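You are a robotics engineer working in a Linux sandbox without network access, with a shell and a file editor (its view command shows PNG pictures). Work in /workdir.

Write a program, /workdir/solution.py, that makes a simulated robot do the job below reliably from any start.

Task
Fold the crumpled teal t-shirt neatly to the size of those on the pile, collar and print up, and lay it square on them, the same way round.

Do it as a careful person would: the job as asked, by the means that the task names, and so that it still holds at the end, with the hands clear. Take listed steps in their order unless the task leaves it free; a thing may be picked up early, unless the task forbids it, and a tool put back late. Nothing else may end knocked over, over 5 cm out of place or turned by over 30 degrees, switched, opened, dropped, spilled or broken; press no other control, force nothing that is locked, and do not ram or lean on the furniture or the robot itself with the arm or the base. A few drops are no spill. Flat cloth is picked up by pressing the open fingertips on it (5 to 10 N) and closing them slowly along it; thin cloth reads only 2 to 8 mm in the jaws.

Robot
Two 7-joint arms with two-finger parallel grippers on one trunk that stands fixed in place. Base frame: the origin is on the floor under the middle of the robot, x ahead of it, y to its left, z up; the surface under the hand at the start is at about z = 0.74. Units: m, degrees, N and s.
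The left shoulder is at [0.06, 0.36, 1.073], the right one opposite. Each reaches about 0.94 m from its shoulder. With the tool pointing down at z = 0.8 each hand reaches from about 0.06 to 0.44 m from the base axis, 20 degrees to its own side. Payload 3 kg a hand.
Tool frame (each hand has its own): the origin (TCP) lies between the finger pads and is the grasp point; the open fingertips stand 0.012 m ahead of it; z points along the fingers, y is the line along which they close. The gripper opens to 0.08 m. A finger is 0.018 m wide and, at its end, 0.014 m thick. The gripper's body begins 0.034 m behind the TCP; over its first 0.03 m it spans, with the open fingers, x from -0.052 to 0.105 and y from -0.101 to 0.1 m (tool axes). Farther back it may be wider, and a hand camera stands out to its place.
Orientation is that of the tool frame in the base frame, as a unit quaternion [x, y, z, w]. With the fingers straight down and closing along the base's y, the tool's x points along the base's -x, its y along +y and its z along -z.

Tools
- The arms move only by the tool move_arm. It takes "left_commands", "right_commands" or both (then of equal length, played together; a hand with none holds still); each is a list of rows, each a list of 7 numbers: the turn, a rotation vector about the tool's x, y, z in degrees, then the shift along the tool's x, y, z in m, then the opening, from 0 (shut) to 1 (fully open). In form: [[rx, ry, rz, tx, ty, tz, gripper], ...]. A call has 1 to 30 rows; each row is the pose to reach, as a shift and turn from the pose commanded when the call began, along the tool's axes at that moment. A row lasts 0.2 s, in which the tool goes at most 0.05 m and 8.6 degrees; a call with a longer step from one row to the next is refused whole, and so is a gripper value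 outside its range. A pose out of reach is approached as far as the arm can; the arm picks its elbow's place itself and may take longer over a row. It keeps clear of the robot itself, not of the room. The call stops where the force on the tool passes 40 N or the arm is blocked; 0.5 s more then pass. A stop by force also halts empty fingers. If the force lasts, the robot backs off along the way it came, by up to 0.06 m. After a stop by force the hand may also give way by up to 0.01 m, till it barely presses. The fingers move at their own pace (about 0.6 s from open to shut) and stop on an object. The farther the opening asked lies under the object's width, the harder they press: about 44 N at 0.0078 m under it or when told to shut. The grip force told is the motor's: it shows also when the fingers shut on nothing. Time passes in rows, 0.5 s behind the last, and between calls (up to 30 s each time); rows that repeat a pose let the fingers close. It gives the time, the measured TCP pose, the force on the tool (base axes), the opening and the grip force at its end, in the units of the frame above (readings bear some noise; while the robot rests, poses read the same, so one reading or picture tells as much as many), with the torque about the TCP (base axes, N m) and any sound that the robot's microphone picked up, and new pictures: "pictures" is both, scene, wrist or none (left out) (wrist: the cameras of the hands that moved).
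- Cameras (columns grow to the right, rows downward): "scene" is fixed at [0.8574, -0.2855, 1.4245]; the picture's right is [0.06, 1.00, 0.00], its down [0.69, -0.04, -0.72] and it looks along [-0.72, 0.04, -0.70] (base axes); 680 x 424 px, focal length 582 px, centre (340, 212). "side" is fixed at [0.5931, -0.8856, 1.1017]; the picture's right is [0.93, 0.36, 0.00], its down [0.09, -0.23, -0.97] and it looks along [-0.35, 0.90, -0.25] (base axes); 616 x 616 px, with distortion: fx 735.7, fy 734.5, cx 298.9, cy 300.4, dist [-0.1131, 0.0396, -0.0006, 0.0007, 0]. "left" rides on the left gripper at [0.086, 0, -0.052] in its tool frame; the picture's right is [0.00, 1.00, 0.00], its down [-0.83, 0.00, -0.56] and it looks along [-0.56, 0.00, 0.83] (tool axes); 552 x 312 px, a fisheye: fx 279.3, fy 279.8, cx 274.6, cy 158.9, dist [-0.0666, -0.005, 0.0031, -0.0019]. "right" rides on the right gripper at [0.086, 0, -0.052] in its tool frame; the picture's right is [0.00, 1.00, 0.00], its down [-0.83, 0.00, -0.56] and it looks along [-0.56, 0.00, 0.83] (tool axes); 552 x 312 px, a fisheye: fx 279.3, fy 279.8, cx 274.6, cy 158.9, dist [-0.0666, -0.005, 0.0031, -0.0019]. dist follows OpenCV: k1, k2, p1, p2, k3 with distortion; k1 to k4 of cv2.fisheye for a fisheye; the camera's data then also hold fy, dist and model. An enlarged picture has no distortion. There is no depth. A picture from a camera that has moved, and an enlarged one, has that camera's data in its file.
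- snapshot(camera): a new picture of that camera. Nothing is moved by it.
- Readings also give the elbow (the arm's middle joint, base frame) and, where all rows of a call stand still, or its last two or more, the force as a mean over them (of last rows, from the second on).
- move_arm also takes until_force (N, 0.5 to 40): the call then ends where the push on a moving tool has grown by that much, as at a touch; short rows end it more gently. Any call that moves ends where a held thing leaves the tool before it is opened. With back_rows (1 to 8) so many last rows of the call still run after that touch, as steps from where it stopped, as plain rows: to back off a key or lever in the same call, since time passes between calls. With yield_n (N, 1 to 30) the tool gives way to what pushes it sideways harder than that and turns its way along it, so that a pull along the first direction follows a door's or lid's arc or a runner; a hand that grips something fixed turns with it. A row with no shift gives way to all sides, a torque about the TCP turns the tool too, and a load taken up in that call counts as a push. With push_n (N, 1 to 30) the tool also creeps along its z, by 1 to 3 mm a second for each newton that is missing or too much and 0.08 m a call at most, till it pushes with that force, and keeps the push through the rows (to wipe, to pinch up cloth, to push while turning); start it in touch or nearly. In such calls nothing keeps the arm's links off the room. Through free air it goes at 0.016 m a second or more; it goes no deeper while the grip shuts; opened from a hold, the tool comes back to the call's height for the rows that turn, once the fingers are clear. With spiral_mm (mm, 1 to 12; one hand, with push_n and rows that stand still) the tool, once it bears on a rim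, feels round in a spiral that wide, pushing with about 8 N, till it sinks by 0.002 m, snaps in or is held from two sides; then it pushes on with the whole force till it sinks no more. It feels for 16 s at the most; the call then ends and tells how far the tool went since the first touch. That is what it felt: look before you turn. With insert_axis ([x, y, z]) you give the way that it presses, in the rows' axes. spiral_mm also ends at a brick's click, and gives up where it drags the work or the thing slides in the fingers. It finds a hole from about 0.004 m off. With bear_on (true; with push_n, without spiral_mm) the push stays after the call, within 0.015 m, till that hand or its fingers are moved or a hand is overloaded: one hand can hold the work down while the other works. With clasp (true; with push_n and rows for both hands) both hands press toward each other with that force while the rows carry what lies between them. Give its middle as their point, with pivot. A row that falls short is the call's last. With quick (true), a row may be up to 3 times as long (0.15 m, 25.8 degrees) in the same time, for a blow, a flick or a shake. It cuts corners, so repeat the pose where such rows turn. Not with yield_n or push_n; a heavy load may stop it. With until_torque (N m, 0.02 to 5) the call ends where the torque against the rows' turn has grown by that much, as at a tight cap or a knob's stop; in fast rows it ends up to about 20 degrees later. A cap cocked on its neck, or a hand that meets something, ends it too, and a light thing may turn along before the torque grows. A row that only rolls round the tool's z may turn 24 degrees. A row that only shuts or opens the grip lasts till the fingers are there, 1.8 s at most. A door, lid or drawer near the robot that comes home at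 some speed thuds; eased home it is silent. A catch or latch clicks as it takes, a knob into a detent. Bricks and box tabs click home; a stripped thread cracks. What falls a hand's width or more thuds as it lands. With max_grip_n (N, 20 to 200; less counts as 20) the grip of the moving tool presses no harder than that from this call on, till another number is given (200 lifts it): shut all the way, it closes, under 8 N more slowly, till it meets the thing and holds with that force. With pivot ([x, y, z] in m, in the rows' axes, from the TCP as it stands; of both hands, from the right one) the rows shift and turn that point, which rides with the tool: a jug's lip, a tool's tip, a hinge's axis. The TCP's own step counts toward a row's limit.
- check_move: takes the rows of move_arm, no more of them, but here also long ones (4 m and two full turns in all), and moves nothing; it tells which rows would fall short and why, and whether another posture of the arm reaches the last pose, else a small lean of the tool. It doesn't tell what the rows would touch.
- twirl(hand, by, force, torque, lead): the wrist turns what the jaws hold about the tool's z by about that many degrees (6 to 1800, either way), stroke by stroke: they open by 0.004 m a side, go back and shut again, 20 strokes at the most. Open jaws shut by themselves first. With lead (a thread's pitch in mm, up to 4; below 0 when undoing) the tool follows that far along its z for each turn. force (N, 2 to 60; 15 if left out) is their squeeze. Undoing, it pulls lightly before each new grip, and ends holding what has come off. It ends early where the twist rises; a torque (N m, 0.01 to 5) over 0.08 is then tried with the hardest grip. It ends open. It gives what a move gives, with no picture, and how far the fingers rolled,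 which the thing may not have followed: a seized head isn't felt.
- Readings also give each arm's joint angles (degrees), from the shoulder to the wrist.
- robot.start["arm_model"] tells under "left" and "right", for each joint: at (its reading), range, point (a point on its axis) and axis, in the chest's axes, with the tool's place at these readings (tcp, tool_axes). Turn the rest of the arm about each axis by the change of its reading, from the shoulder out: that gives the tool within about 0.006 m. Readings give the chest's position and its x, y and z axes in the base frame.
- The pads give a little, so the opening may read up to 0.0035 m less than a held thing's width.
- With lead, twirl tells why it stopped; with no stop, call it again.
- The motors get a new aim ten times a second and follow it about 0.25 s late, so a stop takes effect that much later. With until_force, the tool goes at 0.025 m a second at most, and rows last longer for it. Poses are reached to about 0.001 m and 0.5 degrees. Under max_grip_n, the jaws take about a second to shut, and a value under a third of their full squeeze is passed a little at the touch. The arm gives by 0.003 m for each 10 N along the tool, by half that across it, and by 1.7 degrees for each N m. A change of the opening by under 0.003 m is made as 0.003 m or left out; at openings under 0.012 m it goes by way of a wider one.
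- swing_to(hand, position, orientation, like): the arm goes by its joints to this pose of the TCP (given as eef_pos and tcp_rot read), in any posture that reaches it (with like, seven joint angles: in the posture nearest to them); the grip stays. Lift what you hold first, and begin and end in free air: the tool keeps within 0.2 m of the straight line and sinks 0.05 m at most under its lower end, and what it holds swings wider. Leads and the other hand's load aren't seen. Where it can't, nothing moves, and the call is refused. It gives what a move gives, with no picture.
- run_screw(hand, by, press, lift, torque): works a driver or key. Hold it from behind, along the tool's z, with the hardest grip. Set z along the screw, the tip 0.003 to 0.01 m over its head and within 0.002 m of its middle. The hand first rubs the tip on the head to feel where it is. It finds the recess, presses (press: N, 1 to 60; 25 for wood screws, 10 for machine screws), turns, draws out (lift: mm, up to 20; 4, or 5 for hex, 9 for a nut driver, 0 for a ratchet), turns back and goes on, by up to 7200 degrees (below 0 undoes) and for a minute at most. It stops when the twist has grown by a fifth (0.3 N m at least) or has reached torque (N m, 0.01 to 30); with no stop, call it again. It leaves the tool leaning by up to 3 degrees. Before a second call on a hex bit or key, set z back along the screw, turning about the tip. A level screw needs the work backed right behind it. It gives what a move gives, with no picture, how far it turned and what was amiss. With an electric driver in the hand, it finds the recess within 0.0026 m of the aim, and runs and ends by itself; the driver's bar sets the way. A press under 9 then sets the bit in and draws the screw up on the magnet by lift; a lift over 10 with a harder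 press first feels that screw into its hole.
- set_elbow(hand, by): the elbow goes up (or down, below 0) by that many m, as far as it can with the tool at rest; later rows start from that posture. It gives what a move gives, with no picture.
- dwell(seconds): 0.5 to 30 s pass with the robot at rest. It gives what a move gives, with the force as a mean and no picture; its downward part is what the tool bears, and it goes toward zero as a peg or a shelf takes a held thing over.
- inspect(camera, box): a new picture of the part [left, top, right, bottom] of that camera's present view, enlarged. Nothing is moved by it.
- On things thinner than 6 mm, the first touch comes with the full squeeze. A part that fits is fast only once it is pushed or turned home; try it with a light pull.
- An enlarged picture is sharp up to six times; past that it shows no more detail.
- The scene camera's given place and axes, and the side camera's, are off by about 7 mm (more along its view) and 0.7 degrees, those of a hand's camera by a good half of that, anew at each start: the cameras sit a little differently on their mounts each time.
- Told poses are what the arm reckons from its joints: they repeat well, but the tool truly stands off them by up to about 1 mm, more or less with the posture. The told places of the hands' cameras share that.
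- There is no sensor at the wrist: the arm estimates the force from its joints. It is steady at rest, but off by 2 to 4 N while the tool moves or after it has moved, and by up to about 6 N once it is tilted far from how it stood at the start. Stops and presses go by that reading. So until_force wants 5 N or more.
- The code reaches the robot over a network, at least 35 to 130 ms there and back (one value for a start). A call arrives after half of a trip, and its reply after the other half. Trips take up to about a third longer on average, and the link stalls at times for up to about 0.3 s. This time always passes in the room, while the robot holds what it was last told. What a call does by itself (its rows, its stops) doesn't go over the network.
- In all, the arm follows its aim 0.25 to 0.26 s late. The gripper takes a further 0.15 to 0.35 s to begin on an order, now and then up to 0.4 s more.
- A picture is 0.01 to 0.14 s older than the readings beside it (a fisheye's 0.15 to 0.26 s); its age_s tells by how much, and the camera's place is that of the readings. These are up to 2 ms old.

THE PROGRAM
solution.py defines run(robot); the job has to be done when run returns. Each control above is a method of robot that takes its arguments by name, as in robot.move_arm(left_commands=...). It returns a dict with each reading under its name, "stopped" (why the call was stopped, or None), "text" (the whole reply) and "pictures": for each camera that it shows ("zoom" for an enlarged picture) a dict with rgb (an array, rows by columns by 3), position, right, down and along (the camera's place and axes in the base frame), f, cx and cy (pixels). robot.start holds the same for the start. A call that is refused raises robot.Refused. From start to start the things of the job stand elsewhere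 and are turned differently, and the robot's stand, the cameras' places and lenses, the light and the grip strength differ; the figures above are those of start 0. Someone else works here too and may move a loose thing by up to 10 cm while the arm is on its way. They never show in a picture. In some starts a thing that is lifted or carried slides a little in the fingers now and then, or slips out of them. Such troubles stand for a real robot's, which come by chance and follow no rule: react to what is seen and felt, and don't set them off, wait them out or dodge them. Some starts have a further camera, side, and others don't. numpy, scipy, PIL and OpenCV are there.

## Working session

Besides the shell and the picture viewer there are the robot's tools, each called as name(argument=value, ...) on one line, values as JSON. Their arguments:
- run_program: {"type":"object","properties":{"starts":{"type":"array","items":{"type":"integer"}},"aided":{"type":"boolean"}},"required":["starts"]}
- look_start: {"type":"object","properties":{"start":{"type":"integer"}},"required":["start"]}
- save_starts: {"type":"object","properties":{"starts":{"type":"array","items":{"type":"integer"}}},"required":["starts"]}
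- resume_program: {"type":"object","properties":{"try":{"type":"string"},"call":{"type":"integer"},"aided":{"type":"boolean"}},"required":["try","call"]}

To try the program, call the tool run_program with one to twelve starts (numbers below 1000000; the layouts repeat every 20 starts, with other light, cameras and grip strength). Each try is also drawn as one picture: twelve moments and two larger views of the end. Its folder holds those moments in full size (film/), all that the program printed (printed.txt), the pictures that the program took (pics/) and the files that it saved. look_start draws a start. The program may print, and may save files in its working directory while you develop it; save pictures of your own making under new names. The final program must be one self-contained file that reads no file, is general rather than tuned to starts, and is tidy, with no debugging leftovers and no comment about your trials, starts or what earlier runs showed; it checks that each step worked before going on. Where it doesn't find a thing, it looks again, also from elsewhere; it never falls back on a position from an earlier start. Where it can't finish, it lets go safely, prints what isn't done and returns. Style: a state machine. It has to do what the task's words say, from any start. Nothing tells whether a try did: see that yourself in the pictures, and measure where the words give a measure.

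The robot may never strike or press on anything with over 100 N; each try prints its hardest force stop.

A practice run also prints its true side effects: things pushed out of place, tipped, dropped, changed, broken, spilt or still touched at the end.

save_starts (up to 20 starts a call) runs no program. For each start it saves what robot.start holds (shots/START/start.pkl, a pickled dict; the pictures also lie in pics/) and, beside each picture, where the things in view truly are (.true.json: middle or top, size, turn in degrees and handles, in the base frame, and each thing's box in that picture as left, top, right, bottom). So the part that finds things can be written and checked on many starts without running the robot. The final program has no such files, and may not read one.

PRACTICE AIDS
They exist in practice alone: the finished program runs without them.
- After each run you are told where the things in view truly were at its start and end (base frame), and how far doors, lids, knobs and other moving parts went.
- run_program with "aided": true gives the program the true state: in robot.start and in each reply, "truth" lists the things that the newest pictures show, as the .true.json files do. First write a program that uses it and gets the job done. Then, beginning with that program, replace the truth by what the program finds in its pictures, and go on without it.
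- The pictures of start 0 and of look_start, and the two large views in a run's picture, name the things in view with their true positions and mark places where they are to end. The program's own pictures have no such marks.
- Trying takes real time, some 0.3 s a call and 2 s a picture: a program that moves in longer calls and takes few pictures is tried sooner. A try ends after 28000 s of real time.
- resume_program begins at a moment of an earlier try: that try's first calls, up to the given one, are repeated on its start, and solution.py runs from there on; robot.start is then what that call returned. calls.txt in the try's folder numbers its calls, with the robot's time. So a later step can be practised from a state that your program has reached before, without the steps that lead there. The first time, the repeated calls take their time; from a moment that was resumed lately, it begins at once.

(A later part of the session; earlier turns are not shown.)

```bash
cd /workdir; cat src/p9.py
```

```text
# ---------------------------------------------------------------- the job

CENTRE_Y = -0.185               # the shirt is spread along this line
HEM_X = 0.355                   # with its hem here
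WORK = np.array([0.50, CENTRE_Y])
LOW = TOUCH + 0.008
STREAK_END = np.array([0.62, -0.42])
SWAP_END = np.array([0.505, 0.0])
DRAG = 0.08                     # the first fold draws the shirt this far towards the left arm
MAX_STEPS = 60
TOW_ARM = 0.135                 # a towed packet turns about a point this far behind the hand


def along_centre(*steps):
    return [(x, CENTRE_Y, z, 0) for x, z in steps]


# How both hands lay the shirt down: x, y, z and pair angle of the line between them.
# The sleeves only come to lie spread on a lay that turns the shirt over, so the hem's way first
# brushes it along the table in the other direction.
LAYS = {
    "tips": along_centre((0.36, 1.15), (0.35, 1.05), (0.69, LOW)),
    "shoulders": along_centre((0.34, 1.18), (0.32, 1.12), (0.715, 0.79), (0.735, LOW)),
    "hem": along_centre((0.36, 1.22), (0.34, 1.17), (0.60, 0.93), (0.74, 1.22), (0.80, 1.17),
                        (HEM_X + 0.05, 0.795), (HEM_X + 0.018, LOW)),
    "swap": [(0.52, -0.24, 1.21, 35), (0.51, -0.29, 1.05, 45), (0.505, -0.13, 0.88, 70),
             (0.505, -0.04, 0.79, 92), (*SWAP_END - (0, 0.015), LOW, 92)],
}


def tip(mask, point, inset=0.016):
    """A place to pinch near the point of a tip, and the heading of that tip."""
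    out = unit(point - GRID[mask & (np.linalg.norm(GRID - point, axis=-1) < 0.05)].mean(0))
    return point - inset * out, heading(out)


def mirrored(point, side):
    return np.multiply(point, (1, side))


def on_table(xy):
    return xy[0] > 0.30 and xy[1] < 0.075


def can_streak(xy):
    return on_table(xy) and 0.27 < np.linalg.norm(xy - SHOULDER["right"][:2]) < 0.79


def can_pinch(points):
    angle = pair_angle(points)
    return -105 < angle < 75 and all(
        on_table(points[h]) and reachable(h, points[h], pair_yaw(h, angle)) for h in HANDS)


def find_piles(view):
    """The pieces of cloth that look like a folded shirt with its print up, from right to left."""
    rgb, _, pieces = view.cloth(PILE_TOP)
    packets = [Packet(piece, print_on(rgb, piece)) for piece in pieces]
    return sorted((p for p in packets if p.print_up and p.fill > 0.85 and 0.14 < p.size.min() < p.size.max() < 0.3),
                  key=lambda packet: packet.centre[1])


def tow_track(hand, start, goal, end):
    """Places and headings of a hand that tows a packet like a trailer, from one heading to another."""
    pivot, track = hand - TOW_ARM * direction(start), []
    angle = wrap(start - 20) + 20
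    while angle > -80:
        pivot, angle = pivot + 0.005 * direction(angle - 3), angle - 6
        track.append((pivot, angle))
    straight = goal - (TOW_ARM + 0.13) * direction(end)
    chord = np.linalg.norm(straight - pivot)
    curve = CubicHermiteSpline([0, 1], [pivot, straight], [chord * direction(angle), chord * direction(end)])
    track += [(curve(t), heading(curve(t, 1))) for t in np.linspace(0, 1, 25)[1:]]
    track += [(straight + s * direction(end), end) for s in np.linspace(0, 0.13, 9)[1:]]
    return np.array([p + TOW_ARM * direction(a) for p, a in track]), [a for _, a in track]


class Job:
    def __init__(self, robot):
        self.arms = Arms(robot)
        self.mount, self.threshold = np.zeros(6), 0.6
        self.pile = self.size = None            # the pile's top shirt, and the length and width to fold to
        self.tub_path = self.tub_at = None      # places and turns of the tub's wall from home to parked
        self.shape = self.plan = None           # the shirt as last seen, and what to pinch next
        self.history = ["start"]                # what has been done with the shirt
        self.misses = 0                         # pinches in a row that took nothing
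        self.rejects = 0                        # folds that were undone for not being neat
        self.undone = {"shirt": "the shirt does not lie neatly folded on the pile"}

    # -------- looking

    def picture(self, xy, z, yaw=None, box=WIDE):
        arms = self.arms
        arms.park_left()
        rot = tool(azimuth("right", xy) + 165 if yaw is None else yaw, -28)
        arms.swing("right", at(xy, z) - rot.apply([0.086, 0, -0.052]), rot)
        arms.call("dwell", seconds=0.5)
        return Picture(arms.call("inspect", camera="right", box=box)["pictures"]["zoom"], arms.rot["right"])

    def view(self, xy, z, yaw=None, box=WIDE):
        return View(self.picture(xy, z, yaw, box), self.mount, self.threshold)

    def see_shirt(self, z=TABLE + 0.006, y=CENTRE_Y):
        """The shirt on the table and the print on it, looked for from several places if need be."""
        ignore = inside_box(self.pile.centre, self.pile.angle, 0.29, 0.25)
        for xy, box in (((0.48, y), NARROW), ((0.45, -0.35), WIDE), ((0.42, -0.05), WIDE)):
            rgb, seen, pieces = self.view(xy, 1.37, 180, box).cloth(z, ignore)
            if pieces and (box is WIDE or area(grown(pieces[0], 0.004) & ~seen) < 0.0001):
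                return pieces[0], print_on(rgb, pieces[0])
        raise OutOfSight("the shirt is not in sight on the table")

    def see_packet(self, xy, angle, z):
        """The folded cloth near xy, with its top at about z, seen from above each of its sides."""
        views, masks, whites = [], [], []
        for side in (1, -1):
            place = xy + 0.08 * side * direction(angle + 90)
            views.append(self.view(place - (0.02, 0), 1.27, azimuth("right", xy) + 165, NARROW))
            rgb, _, pieces = views[-1].cloth(z - 0.01)
            if not pieces:
                raise Setback("no folded shirt is in sight")
            masks.append(min(pieces, key=lambda piece: np.linalg.norm(GRID[piece].mean(0) - xy)))
            whites.append(print_on(rgb, masks[-1]))
        if area(masks[0] & masks[1]) < 0.008:
            raise Setback("two views of the folded shirt disagree")
        packet = Packet(masks[0] & masks[1], whites[0] | whites[1])
        packet.measure_height(views, np.arange(z - 0.05, z + 0.05, 0.002))
        return packet

    def see_tub(self):
        for xy in (self.tub_at, (0.58, -0.08), (0.68, -0.30), (0.75, -0.58)):
            tub = self.view(np.minimum(np.subtract(xy, (0.03, 0)), (0.76, 0.1)), 1.24).tub()
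            if tub:
                return tub
        raise Setback("the tub is not in sight")

    def allowed(self, tolerance):
        """A tolerance, eased a little with every fold that had to be undone."""
        return tolerance * min(1.35, 1 + 0.12 * self.rejects)

    def require(self, neat, what):
        if not neat:
            self.rejects += 1
            raise Setback(f"{what} is not neat")

    # -------- states: finding the things and making room

    def survey(self):
        """Learns the camera's mount and the cloth's colour, and finds the pile and the tub."""
        pictures = [self.picture((0.55, -0.40), 1.38), self.picture((0.50, -0.45), 1.24, 0),
                    self.picture((0.56, -0.08), 1.30)]
        self.threshold = teal_threshold(*pictures[0].from_above(TABLE, np.zeros(6)))
        self.mount = calibrate(pictures)
        views = [View(picture, self.mount, self.threshold) for picture in pictures]
        piles = find_piles(views[0]) or find_piles(self.view((0.45, -0.70), 1.35))
        if not piles:
            raise Setback("the pile is not in sight")
        self.pile = self.see_packet(piles[0].centre, piles[0].angle, PILE_TOP)
        self.size = self.pile.size + 0.005
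        log("pile0", self.pile)  #D
        tub = views[2].tub() or views[0].tub()
        if not tub:
            return self.assess
        self.tub_at = tub[0]
        return self.park_tub

    def slide_tub(self, tub, path):
        """Slides the tub by a wall along the rest of a path. Tells whether it stood at the end already."""
        arms = self.arms
        self.tub_at, seen_angle, _, width = tub
        angles = [angle + wrap(seen_angle - angle, 180) for _, angle in path]
        walls = [self.tub_at + turned([0, 0.004 - width / 2], angle) for angle in angles]
        k = int(np.argmin([np.linalg.norm(wall - xy) for wall, (xy, _) in zip(walls, path)]))
        if np.linalg.norm(walls[k] - path[-1][0]) < 0.025 and abs(angles[k] - path[-1][1]) < 12:
            return True
        grip = at(walls[k], TUB_RIM - 0.017)
        arms.swing("right", at(grip, HOVER), leaning("right", grip, angles[k]))
        arms.move({"right": [(at(grip, TUB_RIM + 0.03), None, 0.8)]})
        if not arms.move({"right": [(grip,)]}, until_force=8):
            raise Setback("the fingers did not get over the tub's wall")
        arms.set_opening(["right"], 0.0, max_grip_n=40)
        if arms.width("right") < HELD:
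            raise Setback("the fingers missed the tub's wall")
        self.undone["tub"] = "the tub is not back in its place"
        arms.carry({"right": [(at(xy, TUB_RIM - 0.016), tool(angle)) for xy, angle in path[k + 1:] or path[-1:]]},
                   step=0.03, turn=6)
        arms.set_opening(["right"], 0.6, max_grip_n=200)
        self.tub_at = path[-1][0] + turned([0, width / 2], path[-1][1])
        return False

    def park_tub(self):
        """Slides the tub to the far side of the pile, so that there is room to spread the shirt."""
        tub = centre, angle, _, width = self.see_tub()
        log("tub", *tub)  #D
        if "tub" not in self.undone:
            wall, x = centre + turned([0, 0.004 - width / 2], angle), max(0.775, self.pile.centre[0] + 0.21)
            self.tub_path = [(wall, angle), ((0.765, min(wall[1] - 0.03, -0.16)), -20), ((0.785, -0.30), -60),
                             ((x, -0.45), -85), ((x, -0.62), -90)]
        return self.assess if self.slide_tub(tub, self.tub_path) else self.park_tub

    def return_tub(self):
        if "tub" in self.undone and not self.slide_tub(self.see_tub(), self.tub_path[::-1]):
            return self.return_tub
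        self.undone.pop("tub", None)
        return None

    # -------- states: spreading the shirt

    def assess(self):
        """Chooses the next step that brings the shirt nearer to lying flat, back up, collar away."""
        try:
            mask, white = self.see_shirt()
        except OutOfSight:
            return self.check_pile
        edge = outline(mask)
        log("assess", area(mask) / PATTERN_AREA)  #D
        if self.history[-1] == "swap":
            if self.plan_lay(Shape([*SWAP_END - (0, MIDDLE[0]), -90, 1, 1]), edge, 1):
                return self.lay
        elif area(mask) > 0.55 * PATTERN_AREA:
            shape = fit_shape(mask)
            left = shape.wearers_left(white)
            log("shape", shape.values, shape.match, left)  #D
            if shape.flat and left == 1 and self.ready_to_fold(shape, edge):
                self.shape, self.plan = shape, edge
                return self.fold_left
            if shape.match > 0.885 and self.plan_lay(shape, edge, left):
                return self.lay
        if self.history[-1] == "streak" and self.plan_tips(edge):
            return self.lay
        edge = edge[[can_streak(p) for p in edge]]
        if not len(edge):
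            raise Setback("the shirt is out of reach")
        away_from = STREAK_END if self.history[-1] == "streak" else GRID[mask].mean(0)
        point = edge[np.argmax(np.linalg.norm(edge - away_from, axis=1))]
        self.plan = (*tip(mask, point, 0.016 + self.deeper()), TABLE)
        return self.streak

    def deeper(self):
        """How much farther in to pinch after pinches that took nothing."""
        return 0.006 * min(self.misses, 3)

    def ready_to_fold(self, shape, edge):
        tips = [shape.corner(edge, mirrored(SLEEVE_TIP, s), (0.2, s), 0)[0] for s in (1, -1)]
        log("ready", shape.place((0, 0)), np.linalg.norm(tips[0] - tips[1]))  #D
        eased = min(self.history.count("hem") - 1, 4) / 4
        return (abs(shape.angle) < 9 and np.all(abs(shape.place((0, 0)) - (HEM_X, CENTRE_Y)) < 0.04)
                and shape.match > 0.945 - 0.03 * eased and np.linalg.norm(tips[0] - tips[1]) > 0.44 - 0.05 * eased)

    def plan_tips(self, edge):
        """Finds the two ends of a shirt that is drawn out to its full length."""
        a, b = sorted(diameter(edge), key=lambda p: -p[1])
        log("ends", a, b, np.linalg.norm(a - b))  #D
        inward = (0.016 + self.deeper()) * unit(b - a)
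        points = {"left": a + inward, "right": b - inward}
        self.plan = "tips", points, np.linalg.norm(points["left"] - points["right"]) + 0.01
        return np.linalg.norm(a - b) > 0.44 and can_pinch(points)

    def plan_lay(self, shape, edge, left):
        """Finds a pair of corners that lie free and within reach. The back comes up with the collar away only
        if the left hand gets the wearer's left side; where it can't, the hem is put down for a swap of hands."""
        for kind, corner in (("hem", HEM_CORNER), ("shoulders", SHOULDER_SEAM)):
            sides = {side: mirrored(corner, side) for side in (1, -1)}
            if self.history[-2:] == [kind, kind] or not all(shape.single(p, 0.02) for p in sides.values()):
                continue
            if kind == "hem":
                rims = {s: shape.corner(edge, point, (-1, s), 0)[0] for s, point in sides.items()}
                inset = np.array([0.006 + self.deeper(), -0.014])
            else:
                rims = {s: nearest(edge, shape.place(point)) for s, point in sides.items()}
                inset = np.array([-0.008 - self.deeper(), -0.004])
            places = {s: rims[s] + shape.place(p + mirrored(inset, s)) - shape.place(p) for s, p in sides.items()}
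            span = 2 * (corner[1] + inset[1])
            span = np.clip(np.linalg.norm(places[1] - places[-1]), span - 0.02, span + 0.015) + 0.004
            for side in (left or 1, -(left or 1)):
                points = {"left": places[side], "right": places[-side]}
                if can_pinch(points):
                    self.plan = "swap" if kind == "hem" and left == -side else kind, points, span
                    return True
        return False

    def streak(self):
        """Lets the shirt hang from one tip and draws it out along the table."""
        arms = self.arms
        xy, out, surface = self.plan
        log("streak", xy, out)  #D
        yaw = azimuth("right", xy) + 45 + wrap(out - azimuth("right", xy) - 45, 180)
        arms.pinch({"right": (xy, leaning("right", at(xy, TOUCH), yaw))}, 0.6, surface)
        hang = np.array([0.36, 0.07, 1.29])
        clear = 1.22 if np.linalg.norm(xy - self.pile.centre) < 0.3 else 0
        arms.carry({"right": [(at(xy, max(clear, TABLE + 0.12)),),
                              (at((xy + hang[:2]) / 2, max(clear, 1.10)), tool(90)), (hang, tool(118))]})
        arms.carry({"right": [(at(STREAK_END, TOUCH + 0.012),)]})
        arms.set_opening(["right"], 0.6)
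        self.history.append("streak")
        return self.assess

    def lay(self):
        """Lets the shirt hang from both hands and draws it over the table as they come down."""
        arms = self.arms
        kind, points, span = self.plan
        log("lay", kind, points["left"], points["right"], span)  #D
        angle = pair_angle(points)
        middle, apart = (points["left"] + points["right"]) / 2, np.linalg.norm(points["left"] - points["right"])
        arms.pinch({h: (points[h], leaning(h, at(points[h], TOUCH), pair_yaw(h, angle))) for h in HANDS},
                   0.5 if kind == "shoulders" else 0.55)
        path = np.array([(*pose, span) for pose in LAYS[kind]])
        lifted = (*middle, TABLE + 0.1, angle, min(apart, span))
        arms.carry(pair_ways(np.linspace(lifted, path[0], 5)))
        for leg in np.split(path[1:], np.flatnonzero(path[1:, 2] > 1.2) + 1):
            arms.call("dwell", seconds=0.5)
            arms.carry(pair_ways(leg))
        arms.set_opening(HANDS, 0.35)
        ahead = unit(path[-1, :2] - path[-2, :2])
        arms.move({h: [(arms.pos[h] + at(0.022 * ahead, 0.002),), (arms.pos[h] + at(0.03 * ahead, 0.05),)]
                   for h in HANDS})
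        self.history.append(kind)
        return self.assess

    # -------- states: folding

    def fold_side(self, shape, edge, side, line, drag, rise):
        """Turns the left (1) or right (-1) side over a line that far from the middle, by its hem and sleeve.
        The open fingers then stroke the flap's edge flat."""
        arms = self.arms
        out = side * direction(shape.angle + 90)
        points = {"left": shape.corner(edge, mirrored(HEM_CORNER, side), (-1, side), 0.02)[0] + 0.008 * out,
                  "right": shape.corner(edge, mirrored(SLEEVE_TIP, side), (0.2, side), 0.016)[0]}
        points = {h: xy - self.deeper() * out for h, xy in points.items()}
        log("fold", side, points["left"], points["right"], line)  #D
        yaws = {"left": shape.angle, "right": shape.angle + 180}
        arms.pinch({h: (points[h], leaning(h, at(points[h], TOUCH), yaws[h])) for h in HANDS}, 0.5,
                   elbow_out={"right": 45})
        ways, strokes = {h: [] for h in HANDS}, {}
        for h, stroke, lift in (("left", 0.02, 0.004), ("right", 0.04, -0.002)):
            radius = (points[h] - shape.centre) @ out - line - 0.017
            for f in np.linspace(0, 1, 13):
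                p = at(points[h] + out * (drag - radius * (1 - np.cos(np.pi * f))),
                       TOUCH + 0.004 + f * rise + 0.75 * radius * np.sin(np.pi * f))
                ways[h].append((p, tilted(leaning(h, p, yaws[h]), out, 15 * f)))
            strokes[h] = [(p + at(-s * out, z),) for s, z in ((0.008, lift), (stroke, lift), (stroke + 0.015, 0.05))]
        arms.carry(ways, step=0.03)
        arms.set_opening(HANDS, 0.35)
        arms.move(strokes)
        self.history.append("fold")

    def fold_left(self):
        self.fold_side(self.shape, self.plan, 1, self.size[1] / 2, DRAG, 0.009)
        return self.fold_right

    def fold_right(self):
        mask, _ = self.see_shirt(y=CENTRE_Y + DRAG)
        left = self.shape.angle + 90
        shape = refine_shape(mask, [*self.shape.centre + DRAG * direction(left), *self.shape.values[2:],
                                    left, self.size[1] / 2])
        log("shape", shape.values, shape.match)  #D
        error = shape.values[6] - self.size[1] / 2
        self.require(shape.match > 0.91 and abs(error) < self.allowed(0.018)
                     and abs(wrap(shape.values[5] - shape.angle - 90)) < self.allowed(6), "the first side")
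        self.fold_side(shape, outline(mask), -1, self.size[1] / 2 - error / 2, 0.0, 0.016)
        return self.fold_half

    def fold_half(self):
        """Lifts the strip by its shoulders, which draws the hem to a known place, and lays them on the hem."""
        arms = self.arms
        mask, _ = self.see_shirt(TABLE + 0.01, CENTRE_Y + DRAG)
        centre, axis, length, width = box_around(mask)
        log("strip", centre, axis, length, width, area(mask) / (length * width))  #D
        self.require(abs(width - self.size[1]) < self.allowed(0.018) and length > 0.40 and abs(axis) < 15
                     and area(mask) > 0.88 * length * width, "the strip")
        local = turned(outline(mask) - centre, -axis)
        points = {}
        for h in HANDS:
            across = SIDE[h] * (width / 2 - 0.018)
            shoulder = local[abs(local[:, 1] - across) < 0.004, 0].max()
            points[h] = centre + turned([shoulder - 0.010 - self.deeper(), across], axis)
        log("half", points["left"], points["right"])  #D
        arms.pinch({h: (xy, leaning(h, at(xy, TOUCH), pair_yaw(h, axis), 14)) for h, xy in points.items()}, 0.55)
        lift = 0.775 - points["left"][0]
        end = lift + 0.142 - 2 * (self.size[0] - self.deeper())

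        def way(*steps):
            return {h: [(at(xy + ahead * direction(axis), z), tilted(tool(pair_yaw(h, axis), 14), direction(axis), tilt))
                        for ahead, z, tilt in steps] for h, xy in points.items()}

        arms.carry(way((0.3 * lift, 0.84, 14), (lift, 0.94, 20)))
        arms.carry(way((lift - 0.09, 0.93, 20), (end + 0.125, 0.87, 20), (end + 0.04, 0.815, 20), (end, 0.785, 20)),
                   step=0.03)
        arms.set_opening(HANDS, 0.35)
        arms.move(way((end - 0.027, 0.79, 20), (end - 0.052, 0.86, 10)))
        self.history.append("fold")
        return self.transfer

    # -------- states: onto the pile

    def transfer(self):
        """Tows the folded shirt by the middle of one side across the table and up onto the pile."""
        arms = self.arms
        pile = self.see_packet(self.pile.centre, self.pile.angle, PILE_TOP)
        if pile.print_up and np.all(abs(pile.size - self.pile.size) < 0.015):
            self.pile = pile
        pile = self.pile
        rough = Packet(*self.see_shirt(TABLE + 0.018, CENTRE_Y + DRAG))
        packet = self.see_packet(rough.centre, rough.angle, TABLE + 0.033)
        log("pile", pile); log("packet", packet)  #D
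        self.require(packet.print_up and packet.fill > 0.87 and np.all(abs(packet.size - self.size) < self.allowed(0.018))
                     and abs(packet.local(packet.print_at)[1]) < self.allowed(0.015), "the folded shirt")
        lead = -90 if abs(pile.angle) < 90 else 90
        start, end = packet.angle + lead, wrap(pile.angle + lead)
        xy = packet.centre + (packet.size[1] / 2 - 0.008 - self.deeper()) * direction(start)
        log("tow", xy, start, end)  #D
        arms.pinch({"right": (xy, tool(start + 90, 0, 6))}, 0.5)
        goal = pile.centre + (packet.size[1] / 2 - 0.016 - self.deeper()) * direction(end)
        places, headings = tow_track(xy, start, goal - 0.01 * direction(end), end)
        gone = np.cumsum(np.linalg.norm(np.diff(places, axis=0, prepend=[xy]), axis=1))
        heights = np.interp(gone[-1] - gone, (0, 0.06, 0.215, 0.30, 0.40, 0.5),
                            (PILE_TOP + 0.077, PILE_TOP + 0.087, PILE_TOP + 0.08, 0.82, 0.79, 0.778))
        rolls = np.interp(gone, (0, 0.2), (6, 20))
        way = [(at(p, z), tool(a + 90, 0, roll)) for p, z, a, roll in zip(places, heights, headings, rolls)]
        arms.carry({"right": way + [(at(goal, PILE_TOP + 0.04),)]}, step=0.03)
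        arms.set_opening(["right"], 0.6)
        self.history.append("tow")
        return self.check_pile

    def check_pile(self):
        """Accepts the shirt on the pile, or takes it off to begin anew."""
        pile = self.pile
        heap = self.see_packet(pile.centre, pile.angle, PILE_TOP + 0.03)
        log("placed", heap)  #D
        closeups(self)  #D
        beyond = abs(pile.local(heap.edge)).max(0) - pile.size / 2
        off = pile.local(heap.print_at) - pile.local(pile.print_at)
        log("beyond", beyond, off)  #D
        if P.get("accept") or (heap.print_up and np.all(beyond < self.allowed(0.02)) and np.all(abs(off) < self.allowed(0.022))):
            del self.undone["shirt"]
            return self.return_tub
        self.rejects += 1
        self.plan = heap.print_at, pile.angle, PILE_TOP + 0.003
        return self.streak

    # -------- the machine

    def after_setback(self, state, setback):
        """Lets go and names the state to go on with."""
        self.arms.let_go()
        if isinstance(setback, Missed):
            self.misses += 1
            if state in (self.fold_right, self.fold_half, self.transfer) and self.misses < 4:
                return state
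        if state in (self.survey, self.park_tub, self.return_tub):
            return state
        if not isinstance(setback, Missed) or self.misses >= 4:
            self.history.append("setback")
        return self.assess

    def run(self):
        state = self.survey
        state = resume(self) or state  #D
        for step in range(MAX_STEPS + 6):
            if step == MAX_STEPS:
                state = self.return_tub
            log("==", state.__name__); remember(self, state)  #D
            if STOP(self, state.__name__): break  #D
            done = len(self.history)
            try:
                state = state()
            except Setback as setback:
                log("SETBACK", str(setback))  #D
                state = self.after_setback(state, setback)
                if P.get('halt'): break  #D
            if len(self.history) > done:
                self.misses = 0
            if state is None:
                break
        self.arms.park_left()
        print("Not done: " + "; ".join(self.undone.values()) if self.undone else "Done.")


def run(robot):
    try:  #D
        Job(robot).run()
    except Exception:  #D
        log(traceback.format_exc()); print("CRASH", traceback.format_exc()[-200:])  #D
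```

```bash
cd /workdir; cat src/p1.py
```

```text
"""Fold the crumpled t-shirt like those on the pile and lay it on them.

The job is a state machine (class Job). Every state looks down at the table with the right
hand's camera, checks what the step before it achieved, does one step and names the next state.
Places are in the base frame, in metres; angles are in degrees unless they come from numpy.
"""
import time, pickle, traceback, json  #D
import cv2
import numpy as np
from scipy import ndimage, optimize
from scipy.interpolate import CubicHermiteSpline
from scipy.spatial.transform import Rotation as Rot

LOG = open("log.txt", "w")  #D
def log(*a): print(*[np.round(v, 3).tolist() if isinstance(v, (np.ndarray, float)) else v for v in a], file=LOG, flush=True)  #D

TABLE = 0.74
HANDS = ("left", "right")
SIDE = {"left": 1, "right": -1}
SHOULDER = {"left": np.array([0.06, 0.36, 1.073]), "right": np.array([0.06, -0.36, 1.073])}
LEFT_PARK = (0.32, 0.42, 1.12)
TOUCH = TABLE + 0.015           # height of the TCP when the fingertips press on flat cloth
HOVER = TABLE + 0.17
HELD = 0.0008                   # jaws that read less than this are empty


class Setback(Exception):
    """A step did not work out; the job lets go, looks again and plans anew."""


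class OutOfSight(Setback):
    """The shirt is nowhere on the table."""


class Missed(Setback):
    """A pinch took nothing; the cloth lies much as before."""


# ---------------------------------------------------------------- geometry

def unit(v):
    return np.asarray(v, float) / (np.linalg.norm(v) + 1e-12)


def heading(v):
    return np.degrees(np.arctan2(v[1], v[0]))


def direction(angle):
    return np.array([np.cos(np.radians(angle)), np.sin(np.radians(angle))])


def wrap(angle, period=360):
    return (angle + period / 2) % period - period / 2


def turned(points, angle):
    c, s = direction(angle)
    return np.asarray(points, float) @ np.array([[c, s], [-s, c]])


def at(xy, z):
    return np.array([xy[0], xy[1], z], float)


def tool(yaw, pitch=0.0, roll=0.0):
    """Fingers down. At yaw 0 they close along y, with the camera on the robot's side;
    pitch leans them away from the camera, roll along the line on which they close."""
    angles = np.stack(np.broadcast_arrays(yaw, -np.asarray(pitch), roll), -1)
    return Rot.from_euler("ZYX", angles, degrees=True) * Rot.from_quat([0, 1, 0, 0])


def fingertip_depth(rot, opening):
    """How far the lowest corner of the open fingertips is below the TCP."""
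    down = rot.inv().apply([0, 0, -1])
    return abs(down) @ (0.009, 0.04 * opening + 0.007, 0.012)


def azimuth(hand, p):
    return heading(np.asarray(p)[:2] - SHOULDER[hand][:2])


def overreach(hand, p, rot):
    """How far the wrist would be outside its comfortable distance from the shoulder."""
    z = rot.apply([0, 0, 1])
    d = np.asarray(p) - 0.207 * z - SHOULDER[hand]
    along = np.sum(d * z, -1)
    across = np.linalg.norm(d - along[..., None] * z, axis=-1)
    distance = np.hypot(across - 0.088, along)
    return np.maximum(np.maximum(0.26 - distance, distance - 0.685), 0)


def leaning(hand, p, yaw, pitch=0.0, max_pitch=17, max_roll=6):
    """The tool's orientation at this yaw, leaning no more than it takes to reach p."""
    pitches, rolls = np.meshgrid(np.arange(-30, max_pitch + 0.1), np.linspace(-max_roll, max_roll, 25))
    pitches, rolls = pitches.ravel(), rolls.ravel()
    options = tool(yaw, pitches, rolls)
    cost = 3000 * overreach(hand, p, options) + np.hypot(pitches - pitch, 1.3 * rolls)
    return options[int(np.argmin(cost))]


def reachable(hand, xy, yaw):
    p = at(xy, TOUCH)
    return overreach(hand, p, leaning(hand, p, yaw)) < 0.015


def pair_angle(points):
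    """The turn of the line between the hands: 0 with the left hand on the left, 90 with it nearer."""
    return wrap(heading(points["left"][:2] - points["right"][:2]) - 90)


def pair_yaw(hand, angle):
    """The yaw at which the fingers close across the line between the hands, with the cameras outward."""
    return angle - SIDE[hand] * 90


def pair_ways(poses):
    """Waypoints of both hands for poses (x, y, z, pair angle, span) of the line between them."""
    ways = {h: [] for h in HANDS}
    for x, y, z, angle, span in poses:
        for h in HANDS:
            p = at((x, y) + turned([0, SIDE[h] * span / 2], angle), z)
            lean = np.interp(z - TABLE, (0.02, 0.15), (14, 40))
            ways[h].append((p, leaning(h, p, pair_yaw(h, angle), 0, max(17, lean), lean)))
    return ways


def tilted(rot, towards, angle):
    """The orientation with the fingers leaning by that angle more towards a level direction."""
    return Rot.from_rotvec(np.radians(angle) * np.array([towards[1], -towards[0], 0])) * rot


# ---------------------------------------------------------------- the arms

class Arms:
    """Moves the hands through waypoints given in the base frame."""

    def __init__(self, robot):
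        self.robot = robot
        self.reading = robot.start
        self.pos, self.rot, self.grip = {}, {}, {}
        self.n = 0  #D
        for hand in HANDS:
            self.read_pose(hand)
            self.grip[hand] = min(1.0, self.width(hand) / 0.08)
            if self.reading[hand + "_grasp_force"] > 5: self.grip[hand] = 0.0  #D

    def read_pose(self, hand):
        self.pos[hand] = np.array(self.reading[hand + "_eef_pos"], float)
        self.rot[hand] = Rot.from_quat(self.reading[hand + "_tcp_rot"])

    def width(self, hand):
        return self.reading[hand + "_width"]

    def force(self, hand):
        return np.array(self.reading[hand + "_force"], float)

    def call(self, name, **arguments):
        t0 = time.time()  #D
        try:
            reply = getattr(self.robot, name)(**arguments)
        except self.robot.Refused as refusal:
            self.n += 1  #D
            raise Setback(f"{name} was refused: {refusal}") from None
        if "right_eef_pos" in reply:
            self.reading = reply
        self.n += 1; L = self.reading  #D
        log(f"   [{self.n}] {name} {time.time()-t0:.0f}s t={L['time_s']} {reply.get('stopped') or ''}", *[f"{h[0]}:{np.round(L[h+'_eef_pos'],3).tolist()} F{np.round(L[h+'_force']).astype(int).tolist()} w{L[h+'_width']*1000:.1f}" for h in HANDS if h + "_commands" in arguments or arguments.get("hand") == h])  #D
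        for th in reply.get("truth", []) or []:  #D
            if "neck" in th and reply.get("pictures"): log("truth", json.dumps({k: th[k] for k in ("own_corners", "neck", "top_z", "corners", "centre")}))  #D
            if th["name"] == "folded t-shirt" and reply.get("pictures"): log("truthpile", th["centre"], th["size"], th["yaw"])  #D
        return reply

    def rows(self, ways, step, turn):
        """Cuts waypoints (position, orientation, opening; None or left out: unchanged) into rows.
        Both hands pass their k-th waypoints together."""
        now = {h: (self.pos[h], self.rot[h], self.grip[h]) for h in ways}
        rows = {h: [] for h in ways}
        for k in range(max(map(len, ways.values()))):
            goal, count = {}, 1
            for h, way in ways.items():
                given = (tuple(way[k] if k < len(way) else ()) + (None,) * 3)[:3]
                p, r, g = goal[h] = tuple(old if new is None else new for old, new in zip(now[h], given))
                angle = np.degrees((now[h][1].inv() * r).magnitude())
                count = max(count, int(np.ceil(max(np.linalg.norm(np.subtract(p, now[h][0])) / step, angle / turn))))
            for h in ways:
                (p0, r0, g0), (p, r, g) = now[h], goal[h]
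                twist = (r0.inv() * r).as_rotvec()
                for f in np.arange(1, count + 1) / count:
                    rows[h].append((p0 + f * np.subtract(p, p0), r0 * Rot.from_rotvec(f * twist), g0 + f * (g - g0)))
                now[h] = rows[h][-1]
        return rows

    def move(self, ways, step=0.045, turn=8.0, **options):
        """Runs the waypoints; tells whether the hands got to their end."""
        rows = self.rows(ways, step, turn)
        for first in range(0, len(next(iter(rows.values()))), 30):
            commands = {}
            for h in ways:
                back = self.rot[h].inv()
                commands[h + "_commands"] = [
                    [*(back * r).as_rotvec(degrees=True).tolist(), *back.apply(p - self.pos[h]).tolist(),
                     float(np.clip(g, 0, 1))] for p, r, g in rows[h][first:first + 30]]
            reply = self.call("move_arm", **commands, **options)
            arrived = not reply["stopped"]
            for h in ways:
                self.pos[h], self.rot[h], self.grip[h] = rows[h][first:first + 30][-1]
                if reply["stopped"] or np.linalg.norm(self.pos[h] - reply[h + "_eef_pos"]) > 0.015:
                    log("off", h, self.pos[h], reply[h + "_eef_pos"], reply[h + "_joint angles"], reply["text"][:reply["text"].find("time_s")][:200].replace("\n", " "))  #D
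                    self.read_pose(h)
                    arrived = False
            if not arrived:
                return False
        return True

    def carry(self, ways, **options):
        """Like move, for hands that must keep hold of something."""
        arrived = self.move(ways, **options)
        if any(self.width(h) < HELD for h in ways):
            raise Setback("it slipped out of the fingers")
        if not arrived:
            raise Setback("a hand did not get through")

    def set_opening(self, hands, opening, **options):
        self.move({h: [(None, None, opening)] for h in hands}, **options)

    def swing(self, hand, p, rot, elbow_out=0.0):
        """Goes by the joints to a pose in free air, with the elbow above the arm or out to its side."""
        side = -SIDE[hand]
        az = azimuth(hand, p)
        wrist = (side * (az - heading(rot.apply([0, 1, 0])) + 90) + 225) % 360 - 225
        like = [side * az - elbow_out, 0.55 * elbow_out, 1.2 * elbow_out, 115, -0.7 * elbow_out, 62,
                wrist + 0.6 * elbow_out]
        self.call("swing_to", hand=hand, position=[float(v) for v in p], orientation=rot.as_quat().tolist(),
                  like=[float(v) for v in like])
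        self.read_pose(hand)
        if np.linalg.norm(self.pos[hand] - p) > 0.02:
            raise Setback("the arm did not get to its place")

    def rise(self):
        low = [h for h in HANDS if self.pos[h][2] < HOVER - 0.02]
        if low:
            self.move({h: [(at(self.pos[h], HOVER),)] for h in low})

    def park_left(self):
        self.rise()
        if np.linalg.norm(self.pos["left"] - LEFT_PARK) > 0.03:
            self.swing("left", np.array(LEFT_PARK), tool(-30))

    def pinch(self, picks, opening, surface=TABLE, elbow_out=None):
        """Sets the open fingertips on the cloth, never as low as the surface under it, and closes them.
        picks: hand -> (xy, orientation)."""
        for hand in sorted(picks, reverse=True):
            xy, rot = picks[hand]
            self.swing(hand, at(xy, HOVER), rot, (elbow_out or {}).get(hand, 0.0))
        floor = {h: surface + 0.0015 + fingertip_depth(rot, opening) for h, (_, rot) in picks.items()}
        gap = dict.fromkeys(picks, 0.03)

        def go_down(**options):
            return self.move({h: [(at(xy, floor[h] + gap[h]), rot, opening)] for h, (xy, rot) in picks.items()},
                             **options)

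        if not go_down(step=0.035):
            raise Setback("a hand did not get down to the cloth")
        free = {h: self.force(h)[2] for h in picks}
        for sink in (0.02, 0.006, 0.002, 0.002, 0.002):
            push = {h: self.force(h)[2] - free[h] for h in picks}
            going = [h for h in picks if push[h] < 5 and gap[h] > 0]
            if not going:
                break
            for h in going:
                gap[h] = max(0, gap[h] - (sink if push[h] < 3 or sink > 0.01 else min(sink, 0.002)))
            go_down(step=0.01)
        if not self.move({h: [(None, None, 0.0)] for h in picks}):
            self.move({h: [(at(xy, floor[h] + gap[h] + 0.002), rot), (None, None, 0.0)]
                       for h, (xy, rot) in picks.items()})
        if any(self.width(h) < HELD for h in picks):
            raise Missed("the fingers closed on nothing")

    def let_go(self):
        """Lowers whatever the hands hold to the table and opens them."""
        holding = [h for h in HANDS if self.grip[h] < 0.2 and self.width(h) >= HELD]
        high = [h for h in holding if self.pos[h][2] > TABLE + 0.14]
        if high:
            self.move({h: [(at(np.clip(self.pos[h][:2] + (0.1, 0), (0.45, -0.40), (0.62, -0.05)), TABLE + 0.08),)]
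                       for h in high} if len(holding) == 1 else
                      {h: [(at(self.pos[h][:2] + (np.clip(0.55 - self.pos["right"][0], 0, 0.2), 0), TABLE + 0.08),)]
                       for h in holding})
        self.set_opening(HANDS, 0.7, max_grip_n=200)
```

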